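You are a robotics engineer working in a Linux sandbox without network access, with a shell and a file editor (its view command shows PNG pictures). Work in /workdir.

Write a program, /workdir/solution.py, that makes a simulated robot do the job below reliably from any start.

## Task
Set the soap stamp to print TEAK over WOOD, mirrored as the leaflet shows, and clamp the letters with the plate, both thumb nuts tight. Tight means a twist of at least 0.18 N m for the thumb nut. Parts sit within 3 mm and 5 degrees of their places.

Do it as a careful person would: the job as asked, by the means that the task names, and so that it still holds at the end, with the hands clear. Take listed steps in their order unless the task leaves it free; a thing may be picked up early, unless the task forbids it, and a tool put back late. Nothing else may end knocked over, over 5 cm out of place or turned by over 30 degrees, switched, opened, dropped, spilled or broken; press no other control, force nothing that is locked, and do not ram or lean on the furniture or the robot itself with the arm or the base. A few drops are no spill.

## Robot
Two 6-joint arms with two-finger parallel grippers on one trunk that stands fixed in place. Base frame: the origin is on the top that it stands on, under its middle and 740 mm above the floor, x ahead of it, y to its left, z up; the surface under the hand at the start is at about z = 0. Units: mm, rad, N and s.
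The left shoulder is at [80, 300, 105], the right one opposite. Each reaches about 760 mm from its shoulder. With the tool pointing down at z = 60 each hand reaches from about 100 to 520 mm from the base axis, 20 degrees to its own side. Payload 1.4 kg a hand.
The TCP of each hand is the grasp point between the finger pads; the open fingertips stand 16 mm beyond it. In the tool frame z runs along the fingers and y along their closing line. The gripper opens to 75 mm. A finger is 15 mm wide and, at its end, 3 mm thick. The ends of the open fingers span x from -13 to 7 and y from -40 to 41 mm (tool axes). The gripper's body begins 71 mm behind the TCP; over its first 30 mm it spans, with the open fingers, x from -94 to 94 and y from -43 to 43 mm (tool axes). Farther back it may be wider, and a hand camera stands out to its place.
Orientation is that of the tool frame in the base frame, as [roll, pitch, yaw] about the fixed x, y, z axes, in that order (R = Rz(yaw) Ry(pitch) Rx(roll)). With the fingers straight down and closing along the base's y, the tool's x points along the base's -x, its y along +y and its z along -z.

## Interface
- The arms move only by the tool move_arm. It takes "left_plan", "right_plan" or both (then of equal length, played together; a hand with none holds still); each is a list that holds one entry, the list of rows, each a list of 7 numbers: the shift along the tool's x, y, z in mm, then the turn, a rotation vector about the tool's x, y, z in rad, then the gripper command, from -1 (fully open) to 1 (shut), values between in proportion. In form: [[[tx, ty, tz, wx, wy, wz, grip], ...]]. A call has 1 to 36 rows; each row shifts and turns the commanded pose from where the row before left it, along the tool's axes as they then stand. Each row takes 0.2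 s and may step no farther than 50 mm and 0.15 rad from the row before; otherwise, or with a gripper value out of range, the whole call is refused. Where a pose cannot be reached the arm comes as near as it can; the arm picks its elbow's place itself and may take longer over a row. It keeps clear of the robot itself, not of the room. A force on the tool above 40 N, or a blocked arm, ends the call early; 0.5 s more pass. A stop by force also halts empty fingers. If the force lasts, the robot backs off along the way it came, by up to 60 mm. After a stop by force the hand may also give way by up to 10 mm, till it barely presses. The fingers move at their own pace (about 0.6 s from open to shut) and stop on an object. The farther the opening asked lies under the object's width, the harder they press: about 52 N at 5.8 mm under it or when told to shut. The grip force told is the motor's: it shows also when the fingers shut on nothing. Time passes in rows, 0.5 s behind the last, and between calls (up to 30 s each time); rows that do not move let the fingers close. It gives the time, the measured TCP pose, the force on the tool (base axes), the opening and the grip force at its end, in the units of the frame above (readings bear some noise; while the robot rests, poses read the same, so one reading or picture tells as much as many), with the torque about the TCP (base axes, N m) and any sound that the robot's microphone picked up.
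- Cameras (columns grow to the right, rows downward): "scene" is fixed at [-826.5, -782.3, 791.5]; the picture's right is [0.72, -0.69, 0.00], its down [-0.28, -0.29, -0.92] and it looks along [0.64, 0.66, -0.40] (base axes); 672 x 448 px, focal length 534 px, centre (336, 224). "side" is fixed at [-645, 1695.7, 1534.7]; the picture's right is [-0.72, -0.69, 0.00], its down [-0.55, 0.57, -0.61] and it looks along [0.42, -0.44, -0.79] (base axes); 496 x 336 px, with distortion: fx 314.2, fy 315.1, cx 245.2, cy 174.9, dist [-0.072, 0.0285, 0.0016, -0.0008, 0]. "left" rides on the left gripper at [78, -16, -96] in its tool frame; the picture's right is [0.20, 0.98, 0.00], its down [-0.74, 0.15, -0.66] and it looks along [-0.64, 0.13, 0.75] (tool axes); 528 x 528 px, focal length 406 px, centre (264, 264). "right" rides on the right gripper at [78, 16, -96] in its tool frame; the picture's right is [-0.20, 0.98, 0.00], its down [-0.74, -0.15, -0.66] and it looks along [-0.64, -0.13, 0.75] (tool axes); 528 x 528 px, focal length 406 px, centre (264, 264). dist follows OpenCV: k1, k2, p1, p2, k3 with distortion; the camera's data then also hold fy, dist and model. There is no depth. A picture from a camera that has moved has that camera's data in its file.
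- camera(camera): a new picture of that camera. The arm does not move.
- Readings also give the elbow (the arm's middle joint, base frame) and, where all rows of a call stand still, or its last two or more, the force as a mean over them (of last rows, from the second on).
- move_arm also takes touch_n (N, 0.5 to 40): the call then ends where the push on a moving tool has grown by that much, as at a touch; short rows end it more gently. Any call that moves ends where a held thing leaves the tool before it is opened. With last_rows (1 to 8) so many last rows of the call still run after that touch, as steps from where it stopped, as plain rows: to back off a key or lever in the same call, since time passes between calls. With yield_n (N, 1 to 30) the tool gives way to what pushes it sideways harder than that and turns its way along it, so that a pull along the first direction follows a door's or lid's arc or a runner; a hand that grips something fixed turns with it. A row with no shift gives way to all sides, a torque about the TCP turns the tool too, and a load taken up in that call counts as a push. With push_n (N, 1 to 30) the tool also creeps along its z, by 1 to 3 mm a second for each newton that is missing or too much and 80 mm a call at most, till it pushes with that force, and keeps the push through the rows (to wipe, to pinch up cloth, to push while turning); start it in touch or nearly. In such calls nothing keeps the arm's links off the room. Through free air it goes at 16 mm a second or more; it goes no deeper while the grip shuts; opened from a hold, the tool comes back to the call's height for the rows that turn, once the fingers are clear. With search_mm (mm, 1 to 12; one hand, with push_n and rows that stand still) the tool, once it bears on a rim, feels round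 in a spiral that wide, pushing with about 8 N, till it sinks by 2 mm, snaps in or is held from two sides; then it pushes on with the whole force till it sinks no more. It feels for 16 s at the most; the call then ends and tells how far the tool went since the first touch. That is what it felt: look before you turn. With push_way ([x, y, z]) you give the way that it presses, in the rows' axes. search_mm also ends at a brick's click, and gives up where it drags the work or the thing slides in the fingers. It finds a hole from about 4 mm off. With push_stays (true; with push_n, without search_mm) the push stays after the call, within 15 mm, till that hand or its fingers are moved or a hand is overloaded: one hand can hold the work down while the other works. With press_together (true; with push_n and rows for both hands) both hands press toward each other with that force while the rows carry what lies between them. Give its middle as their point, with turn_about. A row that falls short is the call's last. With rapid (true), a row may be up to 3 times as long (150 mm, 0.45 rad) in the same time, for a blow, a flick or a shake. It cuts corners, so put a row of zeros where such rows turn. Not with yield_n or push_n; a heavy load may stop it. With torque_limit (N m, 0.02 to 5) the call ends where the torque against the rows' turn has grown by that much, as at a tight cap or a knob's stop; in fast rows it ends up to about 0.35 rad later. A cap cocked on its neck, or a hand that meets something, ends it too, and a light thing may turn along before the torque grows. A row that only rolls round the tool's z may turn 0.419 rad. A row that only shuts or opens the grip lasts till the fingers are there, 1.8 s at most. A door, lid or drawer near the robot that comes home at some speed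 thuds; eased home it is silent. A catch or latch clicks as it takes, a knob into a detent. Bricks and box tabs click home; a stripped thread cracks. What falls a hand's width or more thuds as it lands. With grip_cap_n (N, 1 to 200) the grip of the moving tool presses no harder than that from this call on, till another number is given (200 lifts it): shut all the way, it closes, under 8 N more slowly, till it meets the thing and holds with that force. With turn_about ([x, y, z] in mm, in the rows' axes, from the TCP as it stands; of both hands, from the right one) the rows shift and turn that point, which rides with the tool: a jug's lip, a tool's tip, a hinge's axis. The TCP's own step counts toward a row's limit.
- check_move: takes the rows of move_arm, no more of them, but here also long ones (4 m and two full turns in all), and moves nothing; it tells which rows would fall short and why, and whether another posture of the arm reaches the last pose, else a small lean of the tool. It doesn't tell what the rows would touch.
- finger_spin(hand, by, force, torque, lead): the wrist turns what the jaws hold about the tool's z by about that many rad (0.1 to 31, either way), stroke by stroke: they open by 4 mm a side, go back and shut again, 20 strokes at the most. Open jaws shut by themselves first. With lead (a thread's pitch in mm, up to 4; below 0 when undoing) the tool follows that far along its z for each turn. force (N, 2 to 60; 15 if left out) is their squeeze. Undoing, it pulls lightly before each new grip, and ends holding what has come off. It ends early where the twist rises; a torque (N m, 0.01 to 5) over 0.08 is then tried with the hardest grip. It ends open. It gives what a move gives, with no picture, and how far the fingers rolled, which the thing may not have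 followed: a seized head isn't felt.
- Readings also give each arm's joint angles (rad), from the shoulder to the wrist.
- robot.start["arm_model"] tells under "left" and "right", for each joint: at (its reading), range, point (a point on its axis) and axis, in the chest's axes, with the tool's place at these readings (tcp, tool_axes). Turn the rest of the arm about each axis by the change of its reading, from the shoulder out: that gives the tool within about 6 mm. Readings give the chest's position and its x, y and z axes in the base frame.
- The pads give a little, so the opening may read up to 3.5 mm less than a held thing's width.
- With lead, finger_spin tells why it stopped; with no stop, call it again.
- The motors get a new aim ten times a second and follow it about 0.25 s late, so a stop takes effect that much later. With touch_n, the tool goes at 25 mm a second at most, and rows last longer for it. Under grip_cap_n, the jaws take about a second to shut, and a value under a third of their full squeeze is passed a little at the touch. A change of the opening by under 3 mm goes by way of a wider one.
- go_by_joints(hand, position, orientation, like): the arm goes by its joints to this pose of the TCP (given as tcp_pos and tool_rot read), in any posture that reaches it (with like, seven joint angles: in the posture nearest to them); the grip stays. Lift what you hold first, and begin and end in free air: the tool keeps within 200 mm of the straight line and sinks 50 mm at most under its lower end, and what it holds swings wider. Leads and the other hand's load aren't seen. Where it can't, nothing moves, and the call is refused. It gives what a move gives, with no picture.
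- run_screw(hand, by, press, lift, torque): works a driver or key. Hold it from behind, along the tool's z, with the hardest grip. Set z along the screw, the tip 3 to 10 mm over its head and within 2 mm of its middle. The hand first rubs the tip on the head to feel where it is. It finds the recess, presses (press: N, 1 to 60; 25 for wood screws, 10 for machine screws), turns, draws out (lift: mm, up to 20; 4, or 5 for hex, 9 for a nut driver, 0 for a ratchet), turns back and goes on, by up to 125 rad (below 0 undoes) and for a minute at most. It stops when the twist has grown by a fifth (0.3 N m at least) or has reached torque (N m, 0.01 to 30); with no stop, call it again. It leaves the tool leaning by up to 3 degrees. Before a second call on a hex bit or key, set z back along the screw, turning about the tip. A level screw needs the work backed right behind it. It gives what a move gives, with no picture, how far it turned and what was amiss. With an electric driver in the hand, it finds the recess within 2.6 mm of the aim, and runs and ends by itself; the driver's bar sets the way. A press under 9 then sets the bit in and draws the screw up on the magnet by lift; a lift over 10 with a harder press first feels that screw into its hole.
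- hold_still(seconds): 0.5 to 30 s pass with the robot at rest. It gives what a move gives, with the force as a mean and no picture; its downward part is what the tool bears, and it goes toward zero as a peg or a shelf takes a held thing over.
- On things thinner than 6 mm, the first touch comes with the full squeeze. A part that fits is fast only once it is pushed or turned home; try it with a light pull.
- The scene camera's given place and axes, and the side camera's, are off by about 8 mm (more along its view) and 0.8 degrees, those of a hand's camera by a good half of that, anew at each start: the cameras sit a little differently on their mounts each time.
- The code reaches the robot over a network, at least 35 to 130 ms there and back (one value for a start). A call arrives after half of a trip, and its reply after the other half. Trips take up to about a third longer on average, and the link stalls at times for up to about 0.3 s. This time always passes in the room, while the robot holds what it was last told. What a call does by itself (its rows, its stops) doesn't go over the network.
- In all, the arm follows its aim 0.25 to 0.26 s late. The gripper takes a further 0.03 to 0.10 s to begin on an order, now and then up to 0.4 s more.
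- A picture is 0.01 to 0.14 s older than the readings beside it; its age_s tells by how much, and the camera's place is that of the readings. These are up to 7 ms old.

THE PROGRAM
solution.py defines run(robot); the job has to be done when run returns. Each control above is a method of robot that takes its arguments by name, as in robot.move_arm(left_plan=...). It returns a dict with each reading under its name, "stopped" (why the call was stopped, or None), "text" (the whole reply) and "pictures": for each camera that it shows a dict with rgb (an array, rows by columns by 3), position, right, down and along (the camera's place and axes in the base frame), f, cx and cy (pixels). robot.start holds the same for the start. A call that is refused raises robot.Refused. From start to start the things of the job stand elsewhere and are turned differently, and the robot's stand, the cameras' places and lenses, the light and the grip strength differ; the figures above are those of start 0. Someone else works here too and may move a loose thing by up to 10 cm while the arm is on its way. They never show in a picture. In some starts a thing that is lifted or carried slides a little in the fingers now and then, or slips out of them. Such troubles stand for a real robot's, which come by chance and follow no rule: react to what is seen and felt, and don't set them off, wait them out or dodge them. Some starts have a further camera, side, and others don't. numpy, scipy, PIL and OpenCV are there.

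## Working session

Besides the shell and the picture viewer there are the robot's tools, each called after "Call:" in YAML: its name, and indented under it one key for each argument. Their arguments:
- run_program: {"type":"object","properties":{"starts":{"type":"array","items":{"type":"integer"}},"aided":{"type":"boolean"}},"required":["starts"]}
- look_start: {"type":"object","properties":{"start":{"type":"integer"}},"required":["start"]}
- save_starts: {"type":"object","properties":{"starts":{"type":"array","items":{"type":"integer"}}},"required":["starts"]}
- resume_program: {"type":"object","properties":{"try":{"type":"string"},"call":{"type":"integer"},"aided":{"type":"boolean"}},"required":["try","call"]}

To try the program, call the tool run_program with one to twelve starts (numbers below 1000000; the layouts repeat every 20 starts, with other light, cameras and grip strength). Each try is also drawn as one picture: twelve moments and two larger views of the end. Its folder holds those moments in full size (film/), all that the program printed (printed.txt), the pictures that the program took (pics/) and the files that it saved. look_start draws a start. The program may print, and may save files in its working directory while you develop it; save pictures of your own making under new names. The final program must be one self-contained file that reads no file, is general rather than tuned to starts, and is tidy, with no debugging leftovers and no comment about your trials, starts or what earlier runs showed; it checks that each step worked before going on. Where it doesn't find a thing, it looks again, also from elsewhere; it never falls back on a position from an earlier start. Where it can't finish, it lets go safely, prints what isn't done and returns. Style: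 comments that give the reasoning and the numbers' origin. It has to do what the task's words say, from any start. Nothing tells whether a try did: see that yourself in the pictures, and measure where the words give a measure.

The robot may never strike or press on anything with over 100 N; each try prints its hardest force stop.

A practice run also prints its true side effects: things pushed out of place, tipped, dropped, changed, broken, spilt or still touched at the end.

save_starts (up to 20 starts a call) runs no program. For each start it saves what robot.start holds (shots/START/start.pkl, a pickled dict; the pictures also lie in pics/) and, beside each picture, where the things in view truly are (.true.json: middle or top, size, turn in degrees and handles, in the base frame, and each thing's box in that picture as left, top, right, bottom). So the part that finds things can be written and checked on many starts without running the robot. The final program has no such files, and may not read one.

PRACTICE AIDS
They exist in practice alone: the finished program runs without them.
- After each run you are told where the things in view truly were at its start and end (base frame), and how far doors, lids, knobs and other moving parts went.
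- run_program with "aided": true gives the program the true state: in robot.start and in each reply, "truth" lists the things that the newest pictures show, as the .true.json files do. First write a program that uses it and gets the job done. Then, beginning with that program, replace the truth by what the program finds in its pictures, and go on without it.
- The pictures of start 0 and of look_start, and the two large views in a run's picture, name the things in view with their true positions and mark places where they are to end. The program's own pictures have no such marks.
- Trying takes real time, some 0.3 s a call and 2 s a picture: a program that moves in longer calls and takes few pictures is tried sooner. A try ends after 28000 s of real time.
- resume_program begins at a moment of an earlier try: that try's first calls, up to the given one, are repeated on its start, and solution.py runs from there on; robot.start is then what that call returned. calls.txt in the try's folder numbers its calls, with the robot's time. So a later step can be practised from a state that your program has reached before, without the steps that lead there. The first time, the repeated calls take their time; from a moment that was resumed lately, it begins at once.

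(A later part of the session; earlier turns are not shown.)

```bash
cd /workdir && ls && ls src dev runs && wc -l src/*.py && cat build.sh && cat src/a_math.py src/b_shapes.py
```

```text
build.sh
dev
pics
runs
shots
solution.py
src
start0
t.py
dev:
V.pkl
b1.py
b2.py
b3.py
base.py
bf.pkl
bk.pkl
c1.py
cal1.py
crop.py
data.pkl
data2.pkl
e1.py
e2.py
e3.py
ed.py
f1.py
fing.py
fing2.py
fit0.py
h1.py
hook.py
hp.pkl
k1.py
k2.py
k3.py
k4.py
k5.py
kin0.py
l1.py
land_009_start1.pkl
land_009_start4.pkl
land_009_start5.pkl
land_009_start6.pkl
land_009_start7.pkl
lib.py
ml.py
mont.py
n1.py
n2.py
ov.py
poses5.pkl
prep.py
prep2.py
r1.py
r2.py
r3.py
r4.py
sag.py
show.py
sight.pkl
t.py
v1.py
x1.py
x2.py
x3.py
x4.py
z1.py

runs:
002_start1
003_start0
004_start0
005_start0
006_start0
006_start10
006_start3
006_start8
007_start1
007_start4
008_start1
008_start4
009_start1
009_start4
009_start5
009_start6
009_start7
010_start4
010_start5
010_start6
010_start7
011_start5
012_start5
013_start5

src:
a_math.py
b_shapes.py
c_vision.py
d_kin.py
e_finding.py
f_bench.py
g_arm.py
h_plan.py
i_job.py
j_steps.py
   83 src/a_math.py
  124 src/b_shapes.py
  248 src/c_vision.py
   45 src/d_kin.py
  203 src/e_finding.py
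  230 src/f_bench.py
  215 src/g_arm.py
  211 src/h_plan.py
  315 src/i_job.py
  181 src/j_steps.py
 1855 total
#!/bin/bash
# ./build.sh dev|final
cd /workdir
if [ "$1" = final ]; then cat src/[a-z]_*.py | grep -v '#DBG' > solution.py; else cat src/[a-z]_*.py dev/hook.py $2 > solution.py; fi
python3 -c "
import time;t=time.time()
import solution;print('built',round(time.time()-t,1),'s')"
import itertools

import cv2
import numpy as np
from scipy.optimize import least_squares
from scipy.spatial import ConvexHull
from scipy.spatial.transform import Rotation

DEG = np.pi / 180
X, Y, Z = np.eye(3)


# ----------------------------------------------------------------------------------------------
# Poses: 4 x 4 matrices, in mm and rad
# ----------------------------------------------------------------------------------------------

def turn(vector):
    return cv2.Rodrigues(np.array(vector, float))[0]


def turn_vector(matrix):
    return Rotation.from_matrix(matrix[:3, :3]).as_rotvec()


def pose(position=(0, 0, 0), rotation=np.eye(3)):
    result = np.eye(4)
    result[:3, :3], result[:3, 3] = rotation, position
    return result


def inverse(frame):
    return pose(-frame[:3, :3].T @ frame[:3, 3], frame[:3, :3].T)


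def apply(frame, points):
    return np.asarray(points) @ frame[:3, :3].T + frame[:3, 3]


def nudged(frame, step):
    """The frame shifted by step[:3] and turned by step[3:], both in its own axes."""
    return frame @ pose(step[:3], turn(step[3:]))


def difference(frame, other):
    """The step that nudges frame into other."""
    between = inverse(frame) @ other
    return np.r_[between[:3, 3], turn_vector(between)]


def shifted(frame, offset):
    return pose(frame[:3, 3] + offset, frame[:3, :3])


def lying_flat(x, y, z, yaw):
    return pose((x, y, z), turn(yaw * Z))


def spun(frame, angle):
    return frame @ pose(rotation=turn(angle * Z))


def ramp(value, low, high):
    """0 at low, 1 at high and beyond."""
    return np.clip((value - low) / (high - low), 0, 1)


def yaw_of(frame):
    return np.arctan2(frame[1, 0], frame[0, 0])


def unit(vector):
    return vector / np.maximum(np.linalg.norm(vector, axis=-1, keepdims=True), 1e-9)


def norm(vector):
    return float(np.linalg.norm(vector))


def weights(*spreads):
    """Information matrix of independent errors with these standard deviations."""
    return np.diag(1 / np.square(np.array(spreads, float)))


# ----------------------------------------------------------------------------------------------
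# The parts. All sizes were measured in hand-camera pictures.
# The holder's frame lies in the middle of its top face: x to the reader's right, y towards the
# leaflet. A block's frame lies in the middle of its sole, y towards the top of its letter. The
# frames of the plate and of a nut lie in the middle of the underside.
# ----------------------------------------------------------------------------------------------

BOARD_TOP, BOARD_SIZE, BOARD_Y = 9.0, (850.0, 300.0), -30.0
HOLDER_TOP, HOLDER_SIZE = 24.2, (184.0, 72.0, 15.2)
POCKET_SIZE, POCKET_DEPTH, PITCH, ROW_Y = (15.8, 20.8), 7.0, 18.0, 17.0
STUD_X, STUD_TOP = 74.0, 15.0
BODY, BODY_TOP, FOOT, FOOT_TOP, LETTER_TOP = 15.0, 32.0, 20.0, 7.0, 34.5
PLATE_SIZE, WINDOW_SIZE, HOLE = (180.0, 58.0, 5.0), (71.8, 16.6), 7.3
PLATE_SEAT = 1.0        # the plate lies on the blocks' feet
RESTS_X, RESTS_Y, RESTS_TOP = 54.0, -115.0, 19.0
NUT_RADIUS, NUT_HEIGHT, COLLAR_RADIUS, COLLAR_HEIGHT, BORE = 14.0, 16.0, 8.0, 5.0, 6.0
LEAFLET_Y, LEAFLET_WIDTH, LEAFLET_HEIGHT, LEAFLET_LEAN = 138.0, 420.0, 265.0, 25 * DEG

# Mirrored, each word runs from right to left, and the first word lies in the far row. This is
# also the order of the leaflet's steps.
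SLOTS = [(letter, (1.5 - place) * PITCH, row * ROW_Y)
         for word, row in (("TEAK", 1), ("WOOD", -1)) for place, letter in enumerate(word)]

OUTLINE, RIM = range(2)             # kinds of edge: convex, or round an opening


def rectangle(x, y, width, depth):
    return [(x + i * width / 2, y + j * depth / 2) for i, j in ((-1, -1), (1, -1), (1, 1), (-1, 1))]


def polygon(x, y, radius, corners):
    angles = np.arange(corners) * 2 * np.pi / corners
    return np.c_[x + radius * np.cos(angles), y + radius * np.sin(angles)]


class Shape:
    """A part made of upright prisms, with points along its edges for matching it to pictures."""

    def __init__(self, colour, prisms, openings=(), step=2.0, unseen=()):
        self.colour = colour
        self.solids = [np.array([(*corner, z) for z in (low, high) for corner in outline])
                       for outline, low, high in prisms]
        self.planes = [np.unique(ConvexHull(solid).equations.round(5), axis=0)
                       for solid in self.solids]
        self.corners = np.vstack([*self.solids, *unseen])
        self.middle = (self.corners.min(0) + self.corners.max(0)) / 2
        rows = []
        for outline, low, high in prisms:
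            rows += self._ring(outline, high, Z, OUTLINE, step) + self._ring(outline, low, -Z, OUTLINE, step)
            normals = self._normals(outline)
            for i, corner in enumerate(outline):
                rows += self._line((*corner, low), (*corner, high), normals[i - 1], normals[i], OUTLINE, step)
        for outline, z in openings:
            rows += self._ring(outline, z, Z, RIM, step)
        self.edges = np.array(rows)
        # Where one prism stands on another, the edges between them are no part of the outline.
        below = self.edges[:, :3] + 0.2 * self.edges[:, 6:9] - 0.2 * self.edges[:, 9:12]
        self.edges = self.edges[~self.contains(below) | (self.edges[:, 12] == RIM)]

    @staticmethod
    def _normals(outline):
        along = unit(np.roll(outline, -1, 0) - np.array(outline))
        return np.c_[along[:, 1], -along[:, 0], np.zeros(len(along))]

    def _ring(self, outline, z, face, kind, step):
        walls = self._normals(outline) * (-1 if kind == RIM else 1)
        return [row for i, wall in enumerate(walls) for row in self._line(
            (*outline[i], z), (*outline[(i + 1) % len(walls)], z), face, wall, kind, step)]

    @staticmethod
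    def _line(start, end, face, other_face, kind, step):
        """Rows of point, direction, the normals of both faces and kind; none right at a corner."""
        start, end = np.array(start, float), np.array(end, float)
        length = norm(end - start)
        count, spare = max(1, round(length / step)), min(0.6, 0.2 * length)
        places = spare + (np.arange(count) + 0.5) / count * (length - 2 * spare)
        return [np.r_[start + unit(end - start) * place, unit(end - start), face, other_face, kind]
                for place in places]

    def contains(self, points):
        return np.any([(points @ p[:, :3].T + p[:, 3] < 0).all(1) for p in self.planes], axis=0)

    def meets(self, eye, points, beyond=False):
        """Whether the rays from the eye enter the part before these points (or at all)."""
        hit = np.zeros(len(points), bool)
        for planes in self.planes:
            start = planes[:, :3] @ eye + planes[:, 3] + 0.05
            rate = (points - eye) @ planes[:, :3].T
            crossing = -start / np.where(np.abs(rate) < 1e-9, 1e-9, rate)
            enters = np.where(rate < 0, crossing, 0).max(1)
            leaves = np.where(rate >= 0, crossing, np.inf).min(1)
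            hit |= (enters < leaves) & (beyond | (enters < 0.997))
        return hit


def holder_shape():
    length, depth, height = HOLDER_SIZE
    shape = Shape("blue", [(rectangle(0, 0, length, depth), -height, 0)],
                  [(rectangle(x, y, *POCKET_SIZE), 0) for _, x, y in SLOTS], step=3.5)
    # Wooden stops hide the middle of each side up to 8.5 mm under the top face.
    edges = shape.edges
    behind_stop = (edges[:, 8] < -0.5) & ((np.abs(edges[:, 0]) < 54) | (np.abs(edges[:, 1]) < 23))
    edges[behind_stop, :3] += 0.5 * edges[behind_stop, 9:12] + (height - 8.5) * Z
    return shape


def plate_shape():
    length, depth, height = PLATE_SIZE
    openings = [(outline, height) for side in (-1, 1) for outline in (
        rectangle(0, side * ROW_Y, *WINDOW_SIZE), polygon(side * STUD_X, 0, HOLE / 2, 12))]
    return Shape("steel", [(rectangle(0, 0, length, depth), 0, height)], openings, step=3.0)


HOLDER = holder_shape()
PLATE = plate_shape()
# Its rounded edges make a block look 0.6 mm slimmer than it is.
BLOCK = Shape("brass", [(rectangle(0, 0, BODY - 0.6, FOOT - 0.6), 0.2, FOOT_TOP),
                        (rectangle(0, 0, BODY - 0.6, BODY - 0.6), FOOT_TOP, BODY_TOP)], step=1.6)
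# A nut is a red wheel on a steel collar, which the wheel hides from above.
NUT = Shape("red", [(polygon(0, 0, NUT_RADIUS, 12), COLLAR_HEIGHT, NUT_HEIGHT)],
            [(polygon(0, 0, BORE / 2, 12), NUT_HEIGHT)], step=2.4,
            unseen=[np.c_[polygon(0, 0, COLLAR_RADIUS, 8), np.zeros(8)]])
```

```bash
cd /workdir && cat src/c_vision.py src/d_kin.py
```

```text
# ----------------------------------------------------------------------------------------------
# Pictures
# ----------------------------------------------------------------------------------------------

# The left hand is the mirror image of the right one.
HANDED = {"left": -1, "right": 1}
MOUNT = {side: pose((78.3, 16.2 * sign, -96.2), Rotation.from_matrix(
    [[-0.2029 * sign, -0.7384, -0.6432], [0.9792, -0.1528 * sign, -0.1335 * sign],
     [0.0, -0.6569, 0.7540]]).as_matrix()) for side, sign in HANDED.items()}
FULL_OPENING = 75.0

# The outline of a finger as the hand's camera sees it, as (tool x, outwards from the pad, tool z):
# tip, outside of the tip, knee, root, and both ends of the pad's far edge. First the finger on
# the camera's side, then the other.
FINGER_OUTLINES = np.array([
    [(5.1, 0, 16), (6.5, 1.8, 13.9), (6.5, 6.6, -13.1), (6.6, 19.9, -45.1), (-15.5, 0, 14.3), (-41.9, 0, -37.6)],
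    [(5.0, 0, 16), (7.4, 1.3, 13.2), (7.5, 5.9, -13.7), (8.0, 18.7, -45.5), (-8.7, 0, 13.2), (-45.0, 0, -36.8)]])
# Cross-sections of a finger: tool z, far edge, near edge, thickness.
FINGER_SECTIONS = np.array([(16, -7, 5.5, 1.5), (13, -9.5, 7, 2.2), (-13, -28, 7, 6.6),
                            (-45, -51, 7.5, 20), (-71, -69, 7.5, 22)])


def finger_corners(opening, sign, sections):
    return np.array([(x, sign * (opening / 2 + outwards), z) for z, far, near, thick in sections
                     for x in (far, near) for outwards in (0, thick)])


class Shot:
    """One picture of a hand camera, with where that camera stood."""

    def __init__(self, picture, side, opening, white):
        self.side, self.opening = side, opening
        self.focal = picture["f"]
        self.centre = np.array([picture["cx"], picture["cy"]]) - 0.5     # pixels count from 0
        axes = np.array([picture["right"], picture["down"], picture["along"]]).T
        self.reading = pose(picture["position"], Rotation.from_matrix(axes).as_matrix())
        self.camera = self.reading              # in the base frame; calibration improves on it
        self.hand = inverse(MOUNT[side])        # the tool's frame in the camera's
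        self.raw = np.asarray(picture["rgb"])
        self.size = np.array(self.raw.shape[1::-1])
        self.balance(white)

    def balance(self, white):
        """Takes out the colour cast. The materials are told apart by hue, as shadows are deep."""
        self.rgb = cv2.GaussianBlur(self.raw * np.float32(white.mean() / white), (0, 0), 0.6)

    def channel(self, colour, rgb=None):
        red, green, blue = np.moveaxis(self.rgb if rgb is None else rgb, -1, 0)
        excess = {"blue": lambda: blue - red,
                  "red": lambda: red - np.maximum(green, blue),
                  "steel": lambda: red + blue - 2 * green,
                  # Wood is as yellow as brass, but redder.
                  "brass": lambda: np.minimum(red, green) - blue - 0.5 * np.maximum(red - green, 0)}
        return excess[colour]() / (red + green + blue + 15)

    def project(self, frame, points):
        """Pixels of points that are given in a frame, itself given in the camera's."""
        seen = apply(frame, points)
        return seen[..., :2] / np.maximum(seen[..., 2:], 1) * self.focal + self.centre

    def seen_from_here(self, frame):
        return inverse(self.camera) @ frame

    def pixel_of(self, point):
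        return self.project(inverse(self.camera), point)

    def point_at(self, pixels, height):
        """Where the rays through these pixels come down to that height."""
        flat = (np.asarray(pixels, float) - self.centre) / self.focal
        rays = np.concatenate([flat, np.ones_like(flat[..., :1])], -1) @ self.camera[:3, :3].T
        return self.camera[:3, 3] + rays * (height - self.camera[2, 3]) / np.minimum(rays[..., 2:], -1e-3)

    def paint(self, mask, frame, solids, value=1, corner=(0, 0)):
        for solid in solids:
            if apply(frame, solid)[:, 2].min() > 5:
                pixels = np.round((self.project(frame, solid) - corner) * 16).astype(np.int32)
                cv2.fillConvexPoly(mask, cv2.convexHull(pixels), value, shift=4)
        return mask

    def blank(self):
        return np.zeros(self.raw.shape[:2], np.uint8)

    def finger_mask(self):
        solids = [finger_corners(self.opening, sign, FINGER_SECTIONS[i:i + 2])
                  for sign in (-1, 1) for i in range(len(FINGER_SECTIONS) - 1)]
        return self.paint(self.blank(), self.hand, solids)

    def cover(self, things, border):
        """Mask of these things (frame in the camera's, shape), widened by a border in pixels."""
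        mask = self.blank()
        for frame, shape in things:
            self.paint(mask, frame, shape.solids)
        return cv2.dilate(mask, np.ones((border, border), np.uint8))

    def open_view(self, things=(), border=3):
        """Pixels that neither the hand nor these things cover."""
        mask = self.finger_mask() | self.cover(things, border)
        self.paint(mask, self.hand, [np.array(list(itertools.product((-50, 9), (-70, 70), (-56, -110))), float)])
        mask[:2] = mask[-2:] = mask[:, :2] = mask[:, -2:] = 1
        return cv2.dilate(mask, np.ones((5, 5), np.uint8)) == 0

    @staticmethod
    def well_inside(view):
        return cv2.erode(np.uint8(view), np.ones((31, 31), np.uint8), borderValue=0) > 0

    def look_up(self, mask, pixels):
        column, row = np.clip(np.round(pixels), 0, self.size - 1).astype(int).T
        return mask[row, column]

    def across(self, pixels, normals, offsets):
        """Colours along each normal, averaged over a little of the edge."""
        along = np.c_[normals[:, 1], -normals[:, 0]]
        total = 0
        for aside in (-1.2, 0, 1.2):
            at = np.float32((pixels + aside * along)[:, None] + offsets[:, None] * normals[:, None])
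            total = total + cv2.remap(self.rgb, at[..., 0], at[..., 1], cv2.INTER_LINEAR,
                                      borderMode=cv2.BORDER_REPLICATE)
        return total / 3

    def normals(self, frame, points, directions, outwards):
        pixels = self.project(frame, points)
        along = unit(self.project(frame, points + 0.1 * directions) - pixels)
        normals = np.c_[-along[:, 1], along[:, 0]]
        leaving = ((self.project(frame, points + 0.1 * outwards) - pixels) * normals).sum(1)
        return pixels, normals * np.where(leaving < 0, -1, 1)[:, None]


def strongest(evidence, sharpness, offsets, reach):
    """For each row, the offset of the best peak of evidence, set finely by the peak of sharpness."""
    peaks = np.zeros(evidence.shape, bool)
    peaks[:, 2:-2] = (evidence[:, 2:-2] >= evidence[:, 1:-3]) & (evidence[:, 2:-2] > evidence[:, 3:-1])
    worth = np.where(peaks & (evidence > 1), np.sqrt(np.abs(evidence)), 0) * np.exp(-0.5 * (offsets / reach) ** 2)
    close = np.abs(np.arange(len(offsets)) - worth.argmax(1)[:, None]) <= 2
    best = np.clip(np.where(close, sharpness, -np.inf).argmax(1), 1, len(offsets) - 2)
    before, at, after = (sharpness[np.arange(len(best)), best + i] for i in (-1, 0, 1))
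    fine = np.clip(0.25 * (before - after) / np.minimum(before - 2 * at + after, -1e-6), -0.25, 0.25)
    return offsets[best] + fine, worth.max(1) > 0


def match_edges(shot, shape, frame, view, reach, folds):
    """Finds the shape's visible edges within reach pixels of where the frame puts them."""
    points, directions, face, other, kind = np.split(shape.edges, [3, 6, 9, 12], axis=1)
    eye = inverse(frame)[:3, 3]
    facing, other_facing = ((unit(eye - points) * normal).sum(1) for normal in (face, other))
    rim = kind[:, 0] == RIM
    outline = (facing * other_facing < 0) & (~rim | (facing > 0) & (shape.colour != "blue"))
    fold = (facing > 0.06) & (other_facing > 0.06)
    outwards = np.where(outline[:, None], face + other, other)
    if len(shape.solids) > 1:       # an outline in front of the part itself has no change of hue
        on_itself = outline & shape.meets(eye, points + 0.4 * outwards, beyond=True)
        hidden = shape.meets(eye, points)
        outline, fold = outline & ~on_itself & ~hidden, fold & ~hidden
    wanted = (outline & (folds | ~rim) | fold & folds) & shot.look_up(view, shot.project(frame, points))
    if wanted.sum() < 8:
        return None
    points, outline, rim = points[wanted], outline[wanted, None], rim[wanted, None]
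    pixels, normals = shot.normals(frame, points, directions[wanted], outwards[wanted])
    offsets = np.arange(-reach - 2, reach + 2.01, 0.5)
    colours = shot.across(pixels, normals, offsets)
    hue = shot.channel(shape.colour, colours)
    change = colours[:, 2:] - colours[:, :-2]
    brightness = colours.mean(2)[:, 1:-1] + 12
    # The wall of an opening is darker than the face round it. 1 is what stands out of the grain.
    sharpness = np.where(rim, -change.mean(2), np.linalg.norm(change, axis=2) / np.sqrt(3))
    evidence = np.where(outline & ~rim, (hue[:, :-2] - hue[:, 2:]) / 0.02, sharpness / brightness / 0.04)
    found_at, found = strongest(evidence, sharpness, offsets[1:-1], reach)
    return points[found], (pixels + normals * found_at[:, None])[found], normals[found], len(points)


class Fit:
    """A frame in the camera's frame, with how well the picture bears it out."""

    def __init__(self, frame, information, matched, expected):
        self.frame, self.information, self.matched = frame, information, matched
        self.share = matched / max(expected, 1)


def align(shot, matcher, frame, guess, trust, stages):
    """Moves the frame till its edges lie on those that the matcher finds, drawn towards the guess."""
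    for reach, folds in stages:
        matches = matcher(frame, reach, folds)
        if matches is None or len(matches[0]) < 6:
            return Fit(guess, np.zeros((6, 6)), 0, 1)
        points, pixels, normals, expected = matches
        spread = max(0.5, reach / 4)
        for _ in range(3):
            misses = ((pixels - shot.project(frame, points)) * normals).sum(1)
            seen = apply(frame, points)
            slope = np.c_[normals, -(normals * seen[:, :2]).sum(1) / seen[:, 2]] * shot.focal / seen[:, 2:]
            slope = slope @ frame[:3, :3]
            slopes = np.c_[slope, np.cross(points, slope)]
            # Neighbours on an edge err alike, so each counts for a quarter; outliers for less.
            weight = 0.25 / (spread ** 2 + misses ** 2)
            information = (slopes.T * weight) @ slopes
            frame = nudged(frame, np.linalg.solve(
                information + trust, slopes.T @ (weight * misses) + trust @ difference(frame, guess)))
    return Fit(frame, information, int((np.abs(misses) < 0.9).sum()), expected)


def fit_shape(shot, shape, guess, trust, reach, view=None, restarts=0):
    """Fits a shape from a guess that is within about reach pixels; poor fits are tried anew."""
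    view = shot.open_view() if view is None else view

    def matcher(frame, within, folds):
        return match_edges(shot, shape, frame, view, within, folds)

    coarse = [(r, False) for r in (35, 25, 14, 8, 5) if r <= reach]
    fine = [(3, True), (2, True), (2, True)]
    best = align(shot, matcher, guess, guess, trust, coarse + [(4, True)] * (reach >= 4) + fine)
    scatter = np.linalg.cholesky(np.linalg.inv(trust + weights(2, 2, 1.5, *[1.5 / np.ptp(shape.corners)] * 3)))
    dice = np.random.default_rng(0)
    for _ in range(restarts):
        if best.share > 0.85:
            break
        again = align(shot, matcher, nudged(best.frame, scatter @ dice.normal(size=6)), guess, trust,
                      [(7, True), (5, True)] + fine)
        best = again if again.matched > best.matched else best
    return best


def fit_fingers(shots):
    """The tool's frame in the camera's, from the outline of the open fingers in these shots."""
    first = shots[0]
    rows = []
    for outline, sign in zip(FINGER_OUTLINES, HANDED[first.side] * np.array([1, -1])):
        corners = (outline + (0, first.opening / 2, 0)) * (1, sign, 1)
        lines = [(0, 1, 2, Z), (1, 2, 8, Y), (2, 3, 8, Y), (4, 5, 12, -X - Y)]
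        for start, end, count, outwards in lines + [(0, 4, 3, Z - Y)] * int(sign != HANDED[first.side]):
            along = corners[end] - corners[start]
            for share in (np.arange(count) + 1) / (count + 1) * (0.65 if end == 3 else 1):
                rows.append(np.r_[corners[start] + share * along, unit(along), outwards * (1, sign, 1)])
    points, directions, outwards = np.split(np.array(rows), 3, axis=1)

    def matcher(frame, reach, _):
        # The fingers are darker than the ground, and they alone stand still from shot to shot.
        pixels, normals = first.normals(frame, points, directions, outwards)
        offsets = np.arange(-reach - 2, reach + 2.01, 0.5)
        grey = np.percentile([shot.across(pixels, normals, offsets).mean(2) for shot in shots], 70, axis=0)
        rise = grey[:, 2:] - grey[:, :-2]
        found_at, found = strongest(rise / 3, rise, offsets[1:-1], reach)
        return points[found], (pixels + normals * found_at[:, None])[found], normals[found], len(points)

    # The mount is off by about 5 mm but only 0.3 degrees an axis.
    guess = inverse(MOUNT[first.side])
    return align(first, matcher, guess, guess, weights(6, 6, 8, 0.002, 0.002, 0.002),
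                 [(reach, False) for reach in (50, 35, 20, 10, 5, 3, 2)])


# ----------------------------------------------------------------------------------------------
# The arms' geometry, from robot.start["arm_model"] taken back to zero angles
# ----------------------------------------------------------------------------------------------

BASE = {side: np.array([60.0, -300.0 * sign, 105.0]) for side, sign in HANDED.items()}
SHOULDER, UPPER_ARM, FOREARM, WRIST_DROP = 20.0, 264.0, np.array([245.0, 0, 60.0]), 74.0
WRIST_TO_TCP = np.array([44.0, 0, 166.3])
LOWEST = np.array([-2.583, -1.536, 0.45, -1.536, 0.035, -2.059])      # at 0.24 the elbow is straight
HIGHEST = np.array([3.019, 2.059, 3.054, 1.536, 3.107, 2.059])
DOWN = np.diag([-1.0, 1.0, -1.0])       # fingers down, the camera looking along the base's x


def forward(side, joints):
    sign = HANDED[side]
    swing, shoulder, elbow, bend, lean, roll = joints
    pitch = turn((shoulder + elbow + bend - np.pi) * Y)
    wrist = (SHOULDER * X + turn(shoulder * Y) @ (UPPER_ARM * Z)
             + turn((shoulder + elbow - np.pi / 2) * Y) @ FOREARM - pitch @ (WRIST_DROP * Z))
    tool = pitch @ turn(-sign * (lean - np.pi / 2) * X) @ turn(-sign * roll * Z) @ DOWN
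    return pose(BASE[side], turn(sign * swing * Z)) @ pose(wrist + tool @ WRIST_TO_TCP, tool)


def corner_angle(side, other_side, opposite):
    return np.arccos(np.clip((side ** 2 + other_side ** 2 - opposite ** 2) / (2 * side * other_side), -1, 1))


def backward(side, tool):
    """Joint angles for a tool pose, or for an array of them. Out of reach, the elbow is past its limit."""
    sign = HANDED[side]
    wrist = tool[..., :3, 3] - tool[..., :3, :3] @ WRIST_TO_TCP - BASE[side]
    swing = np.arctan2(wrist[..., 1], wrist[..., 0])
    axes = tool[..., :3, :3] @ DOWN
    cos, sin = np.cos(swing)[..., None], np.sin(swing)[..., None]
    ahead, across = cos * axes[..., 0, :] + sin * axes[..., 1, :], cos * axes[..., 1, :] - sin * axes[..., 0, :]
    pitch = np.arctan2(ahead[..., 2], axes[..., 2, 2])
    lean, roll = -np.arcsin(np.clip(across[..., 2], -1, 1)), np.arctan2(across[..., 0], across[..., 1])
    out = np.hypot(wrist[..., 0], wrist[..., 1]) - SHOULDER + WRIST_DROP * np.sin(pitch)
    up = wrist[..., 2] + WRIST_DROP * np.cos(pitch)
    span, forearm = np.hypot(out, up), norm(FOREARM)
    shoulder = np.arctan2(out, up) - corner_angle(UPPER_ARM, span, forearm)
    elbow = np.pi - corner_angle(UPPER_ARM, forearm, span) + np.arctan2(FOREARM[2], FOREARM[0])
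    return np.stack([sign * swing, shoulder, elbow, pitch + np.pi - shoulder - elbow,
                     np.pi / 2 - sign * lean, -sign * roll], -1)
```

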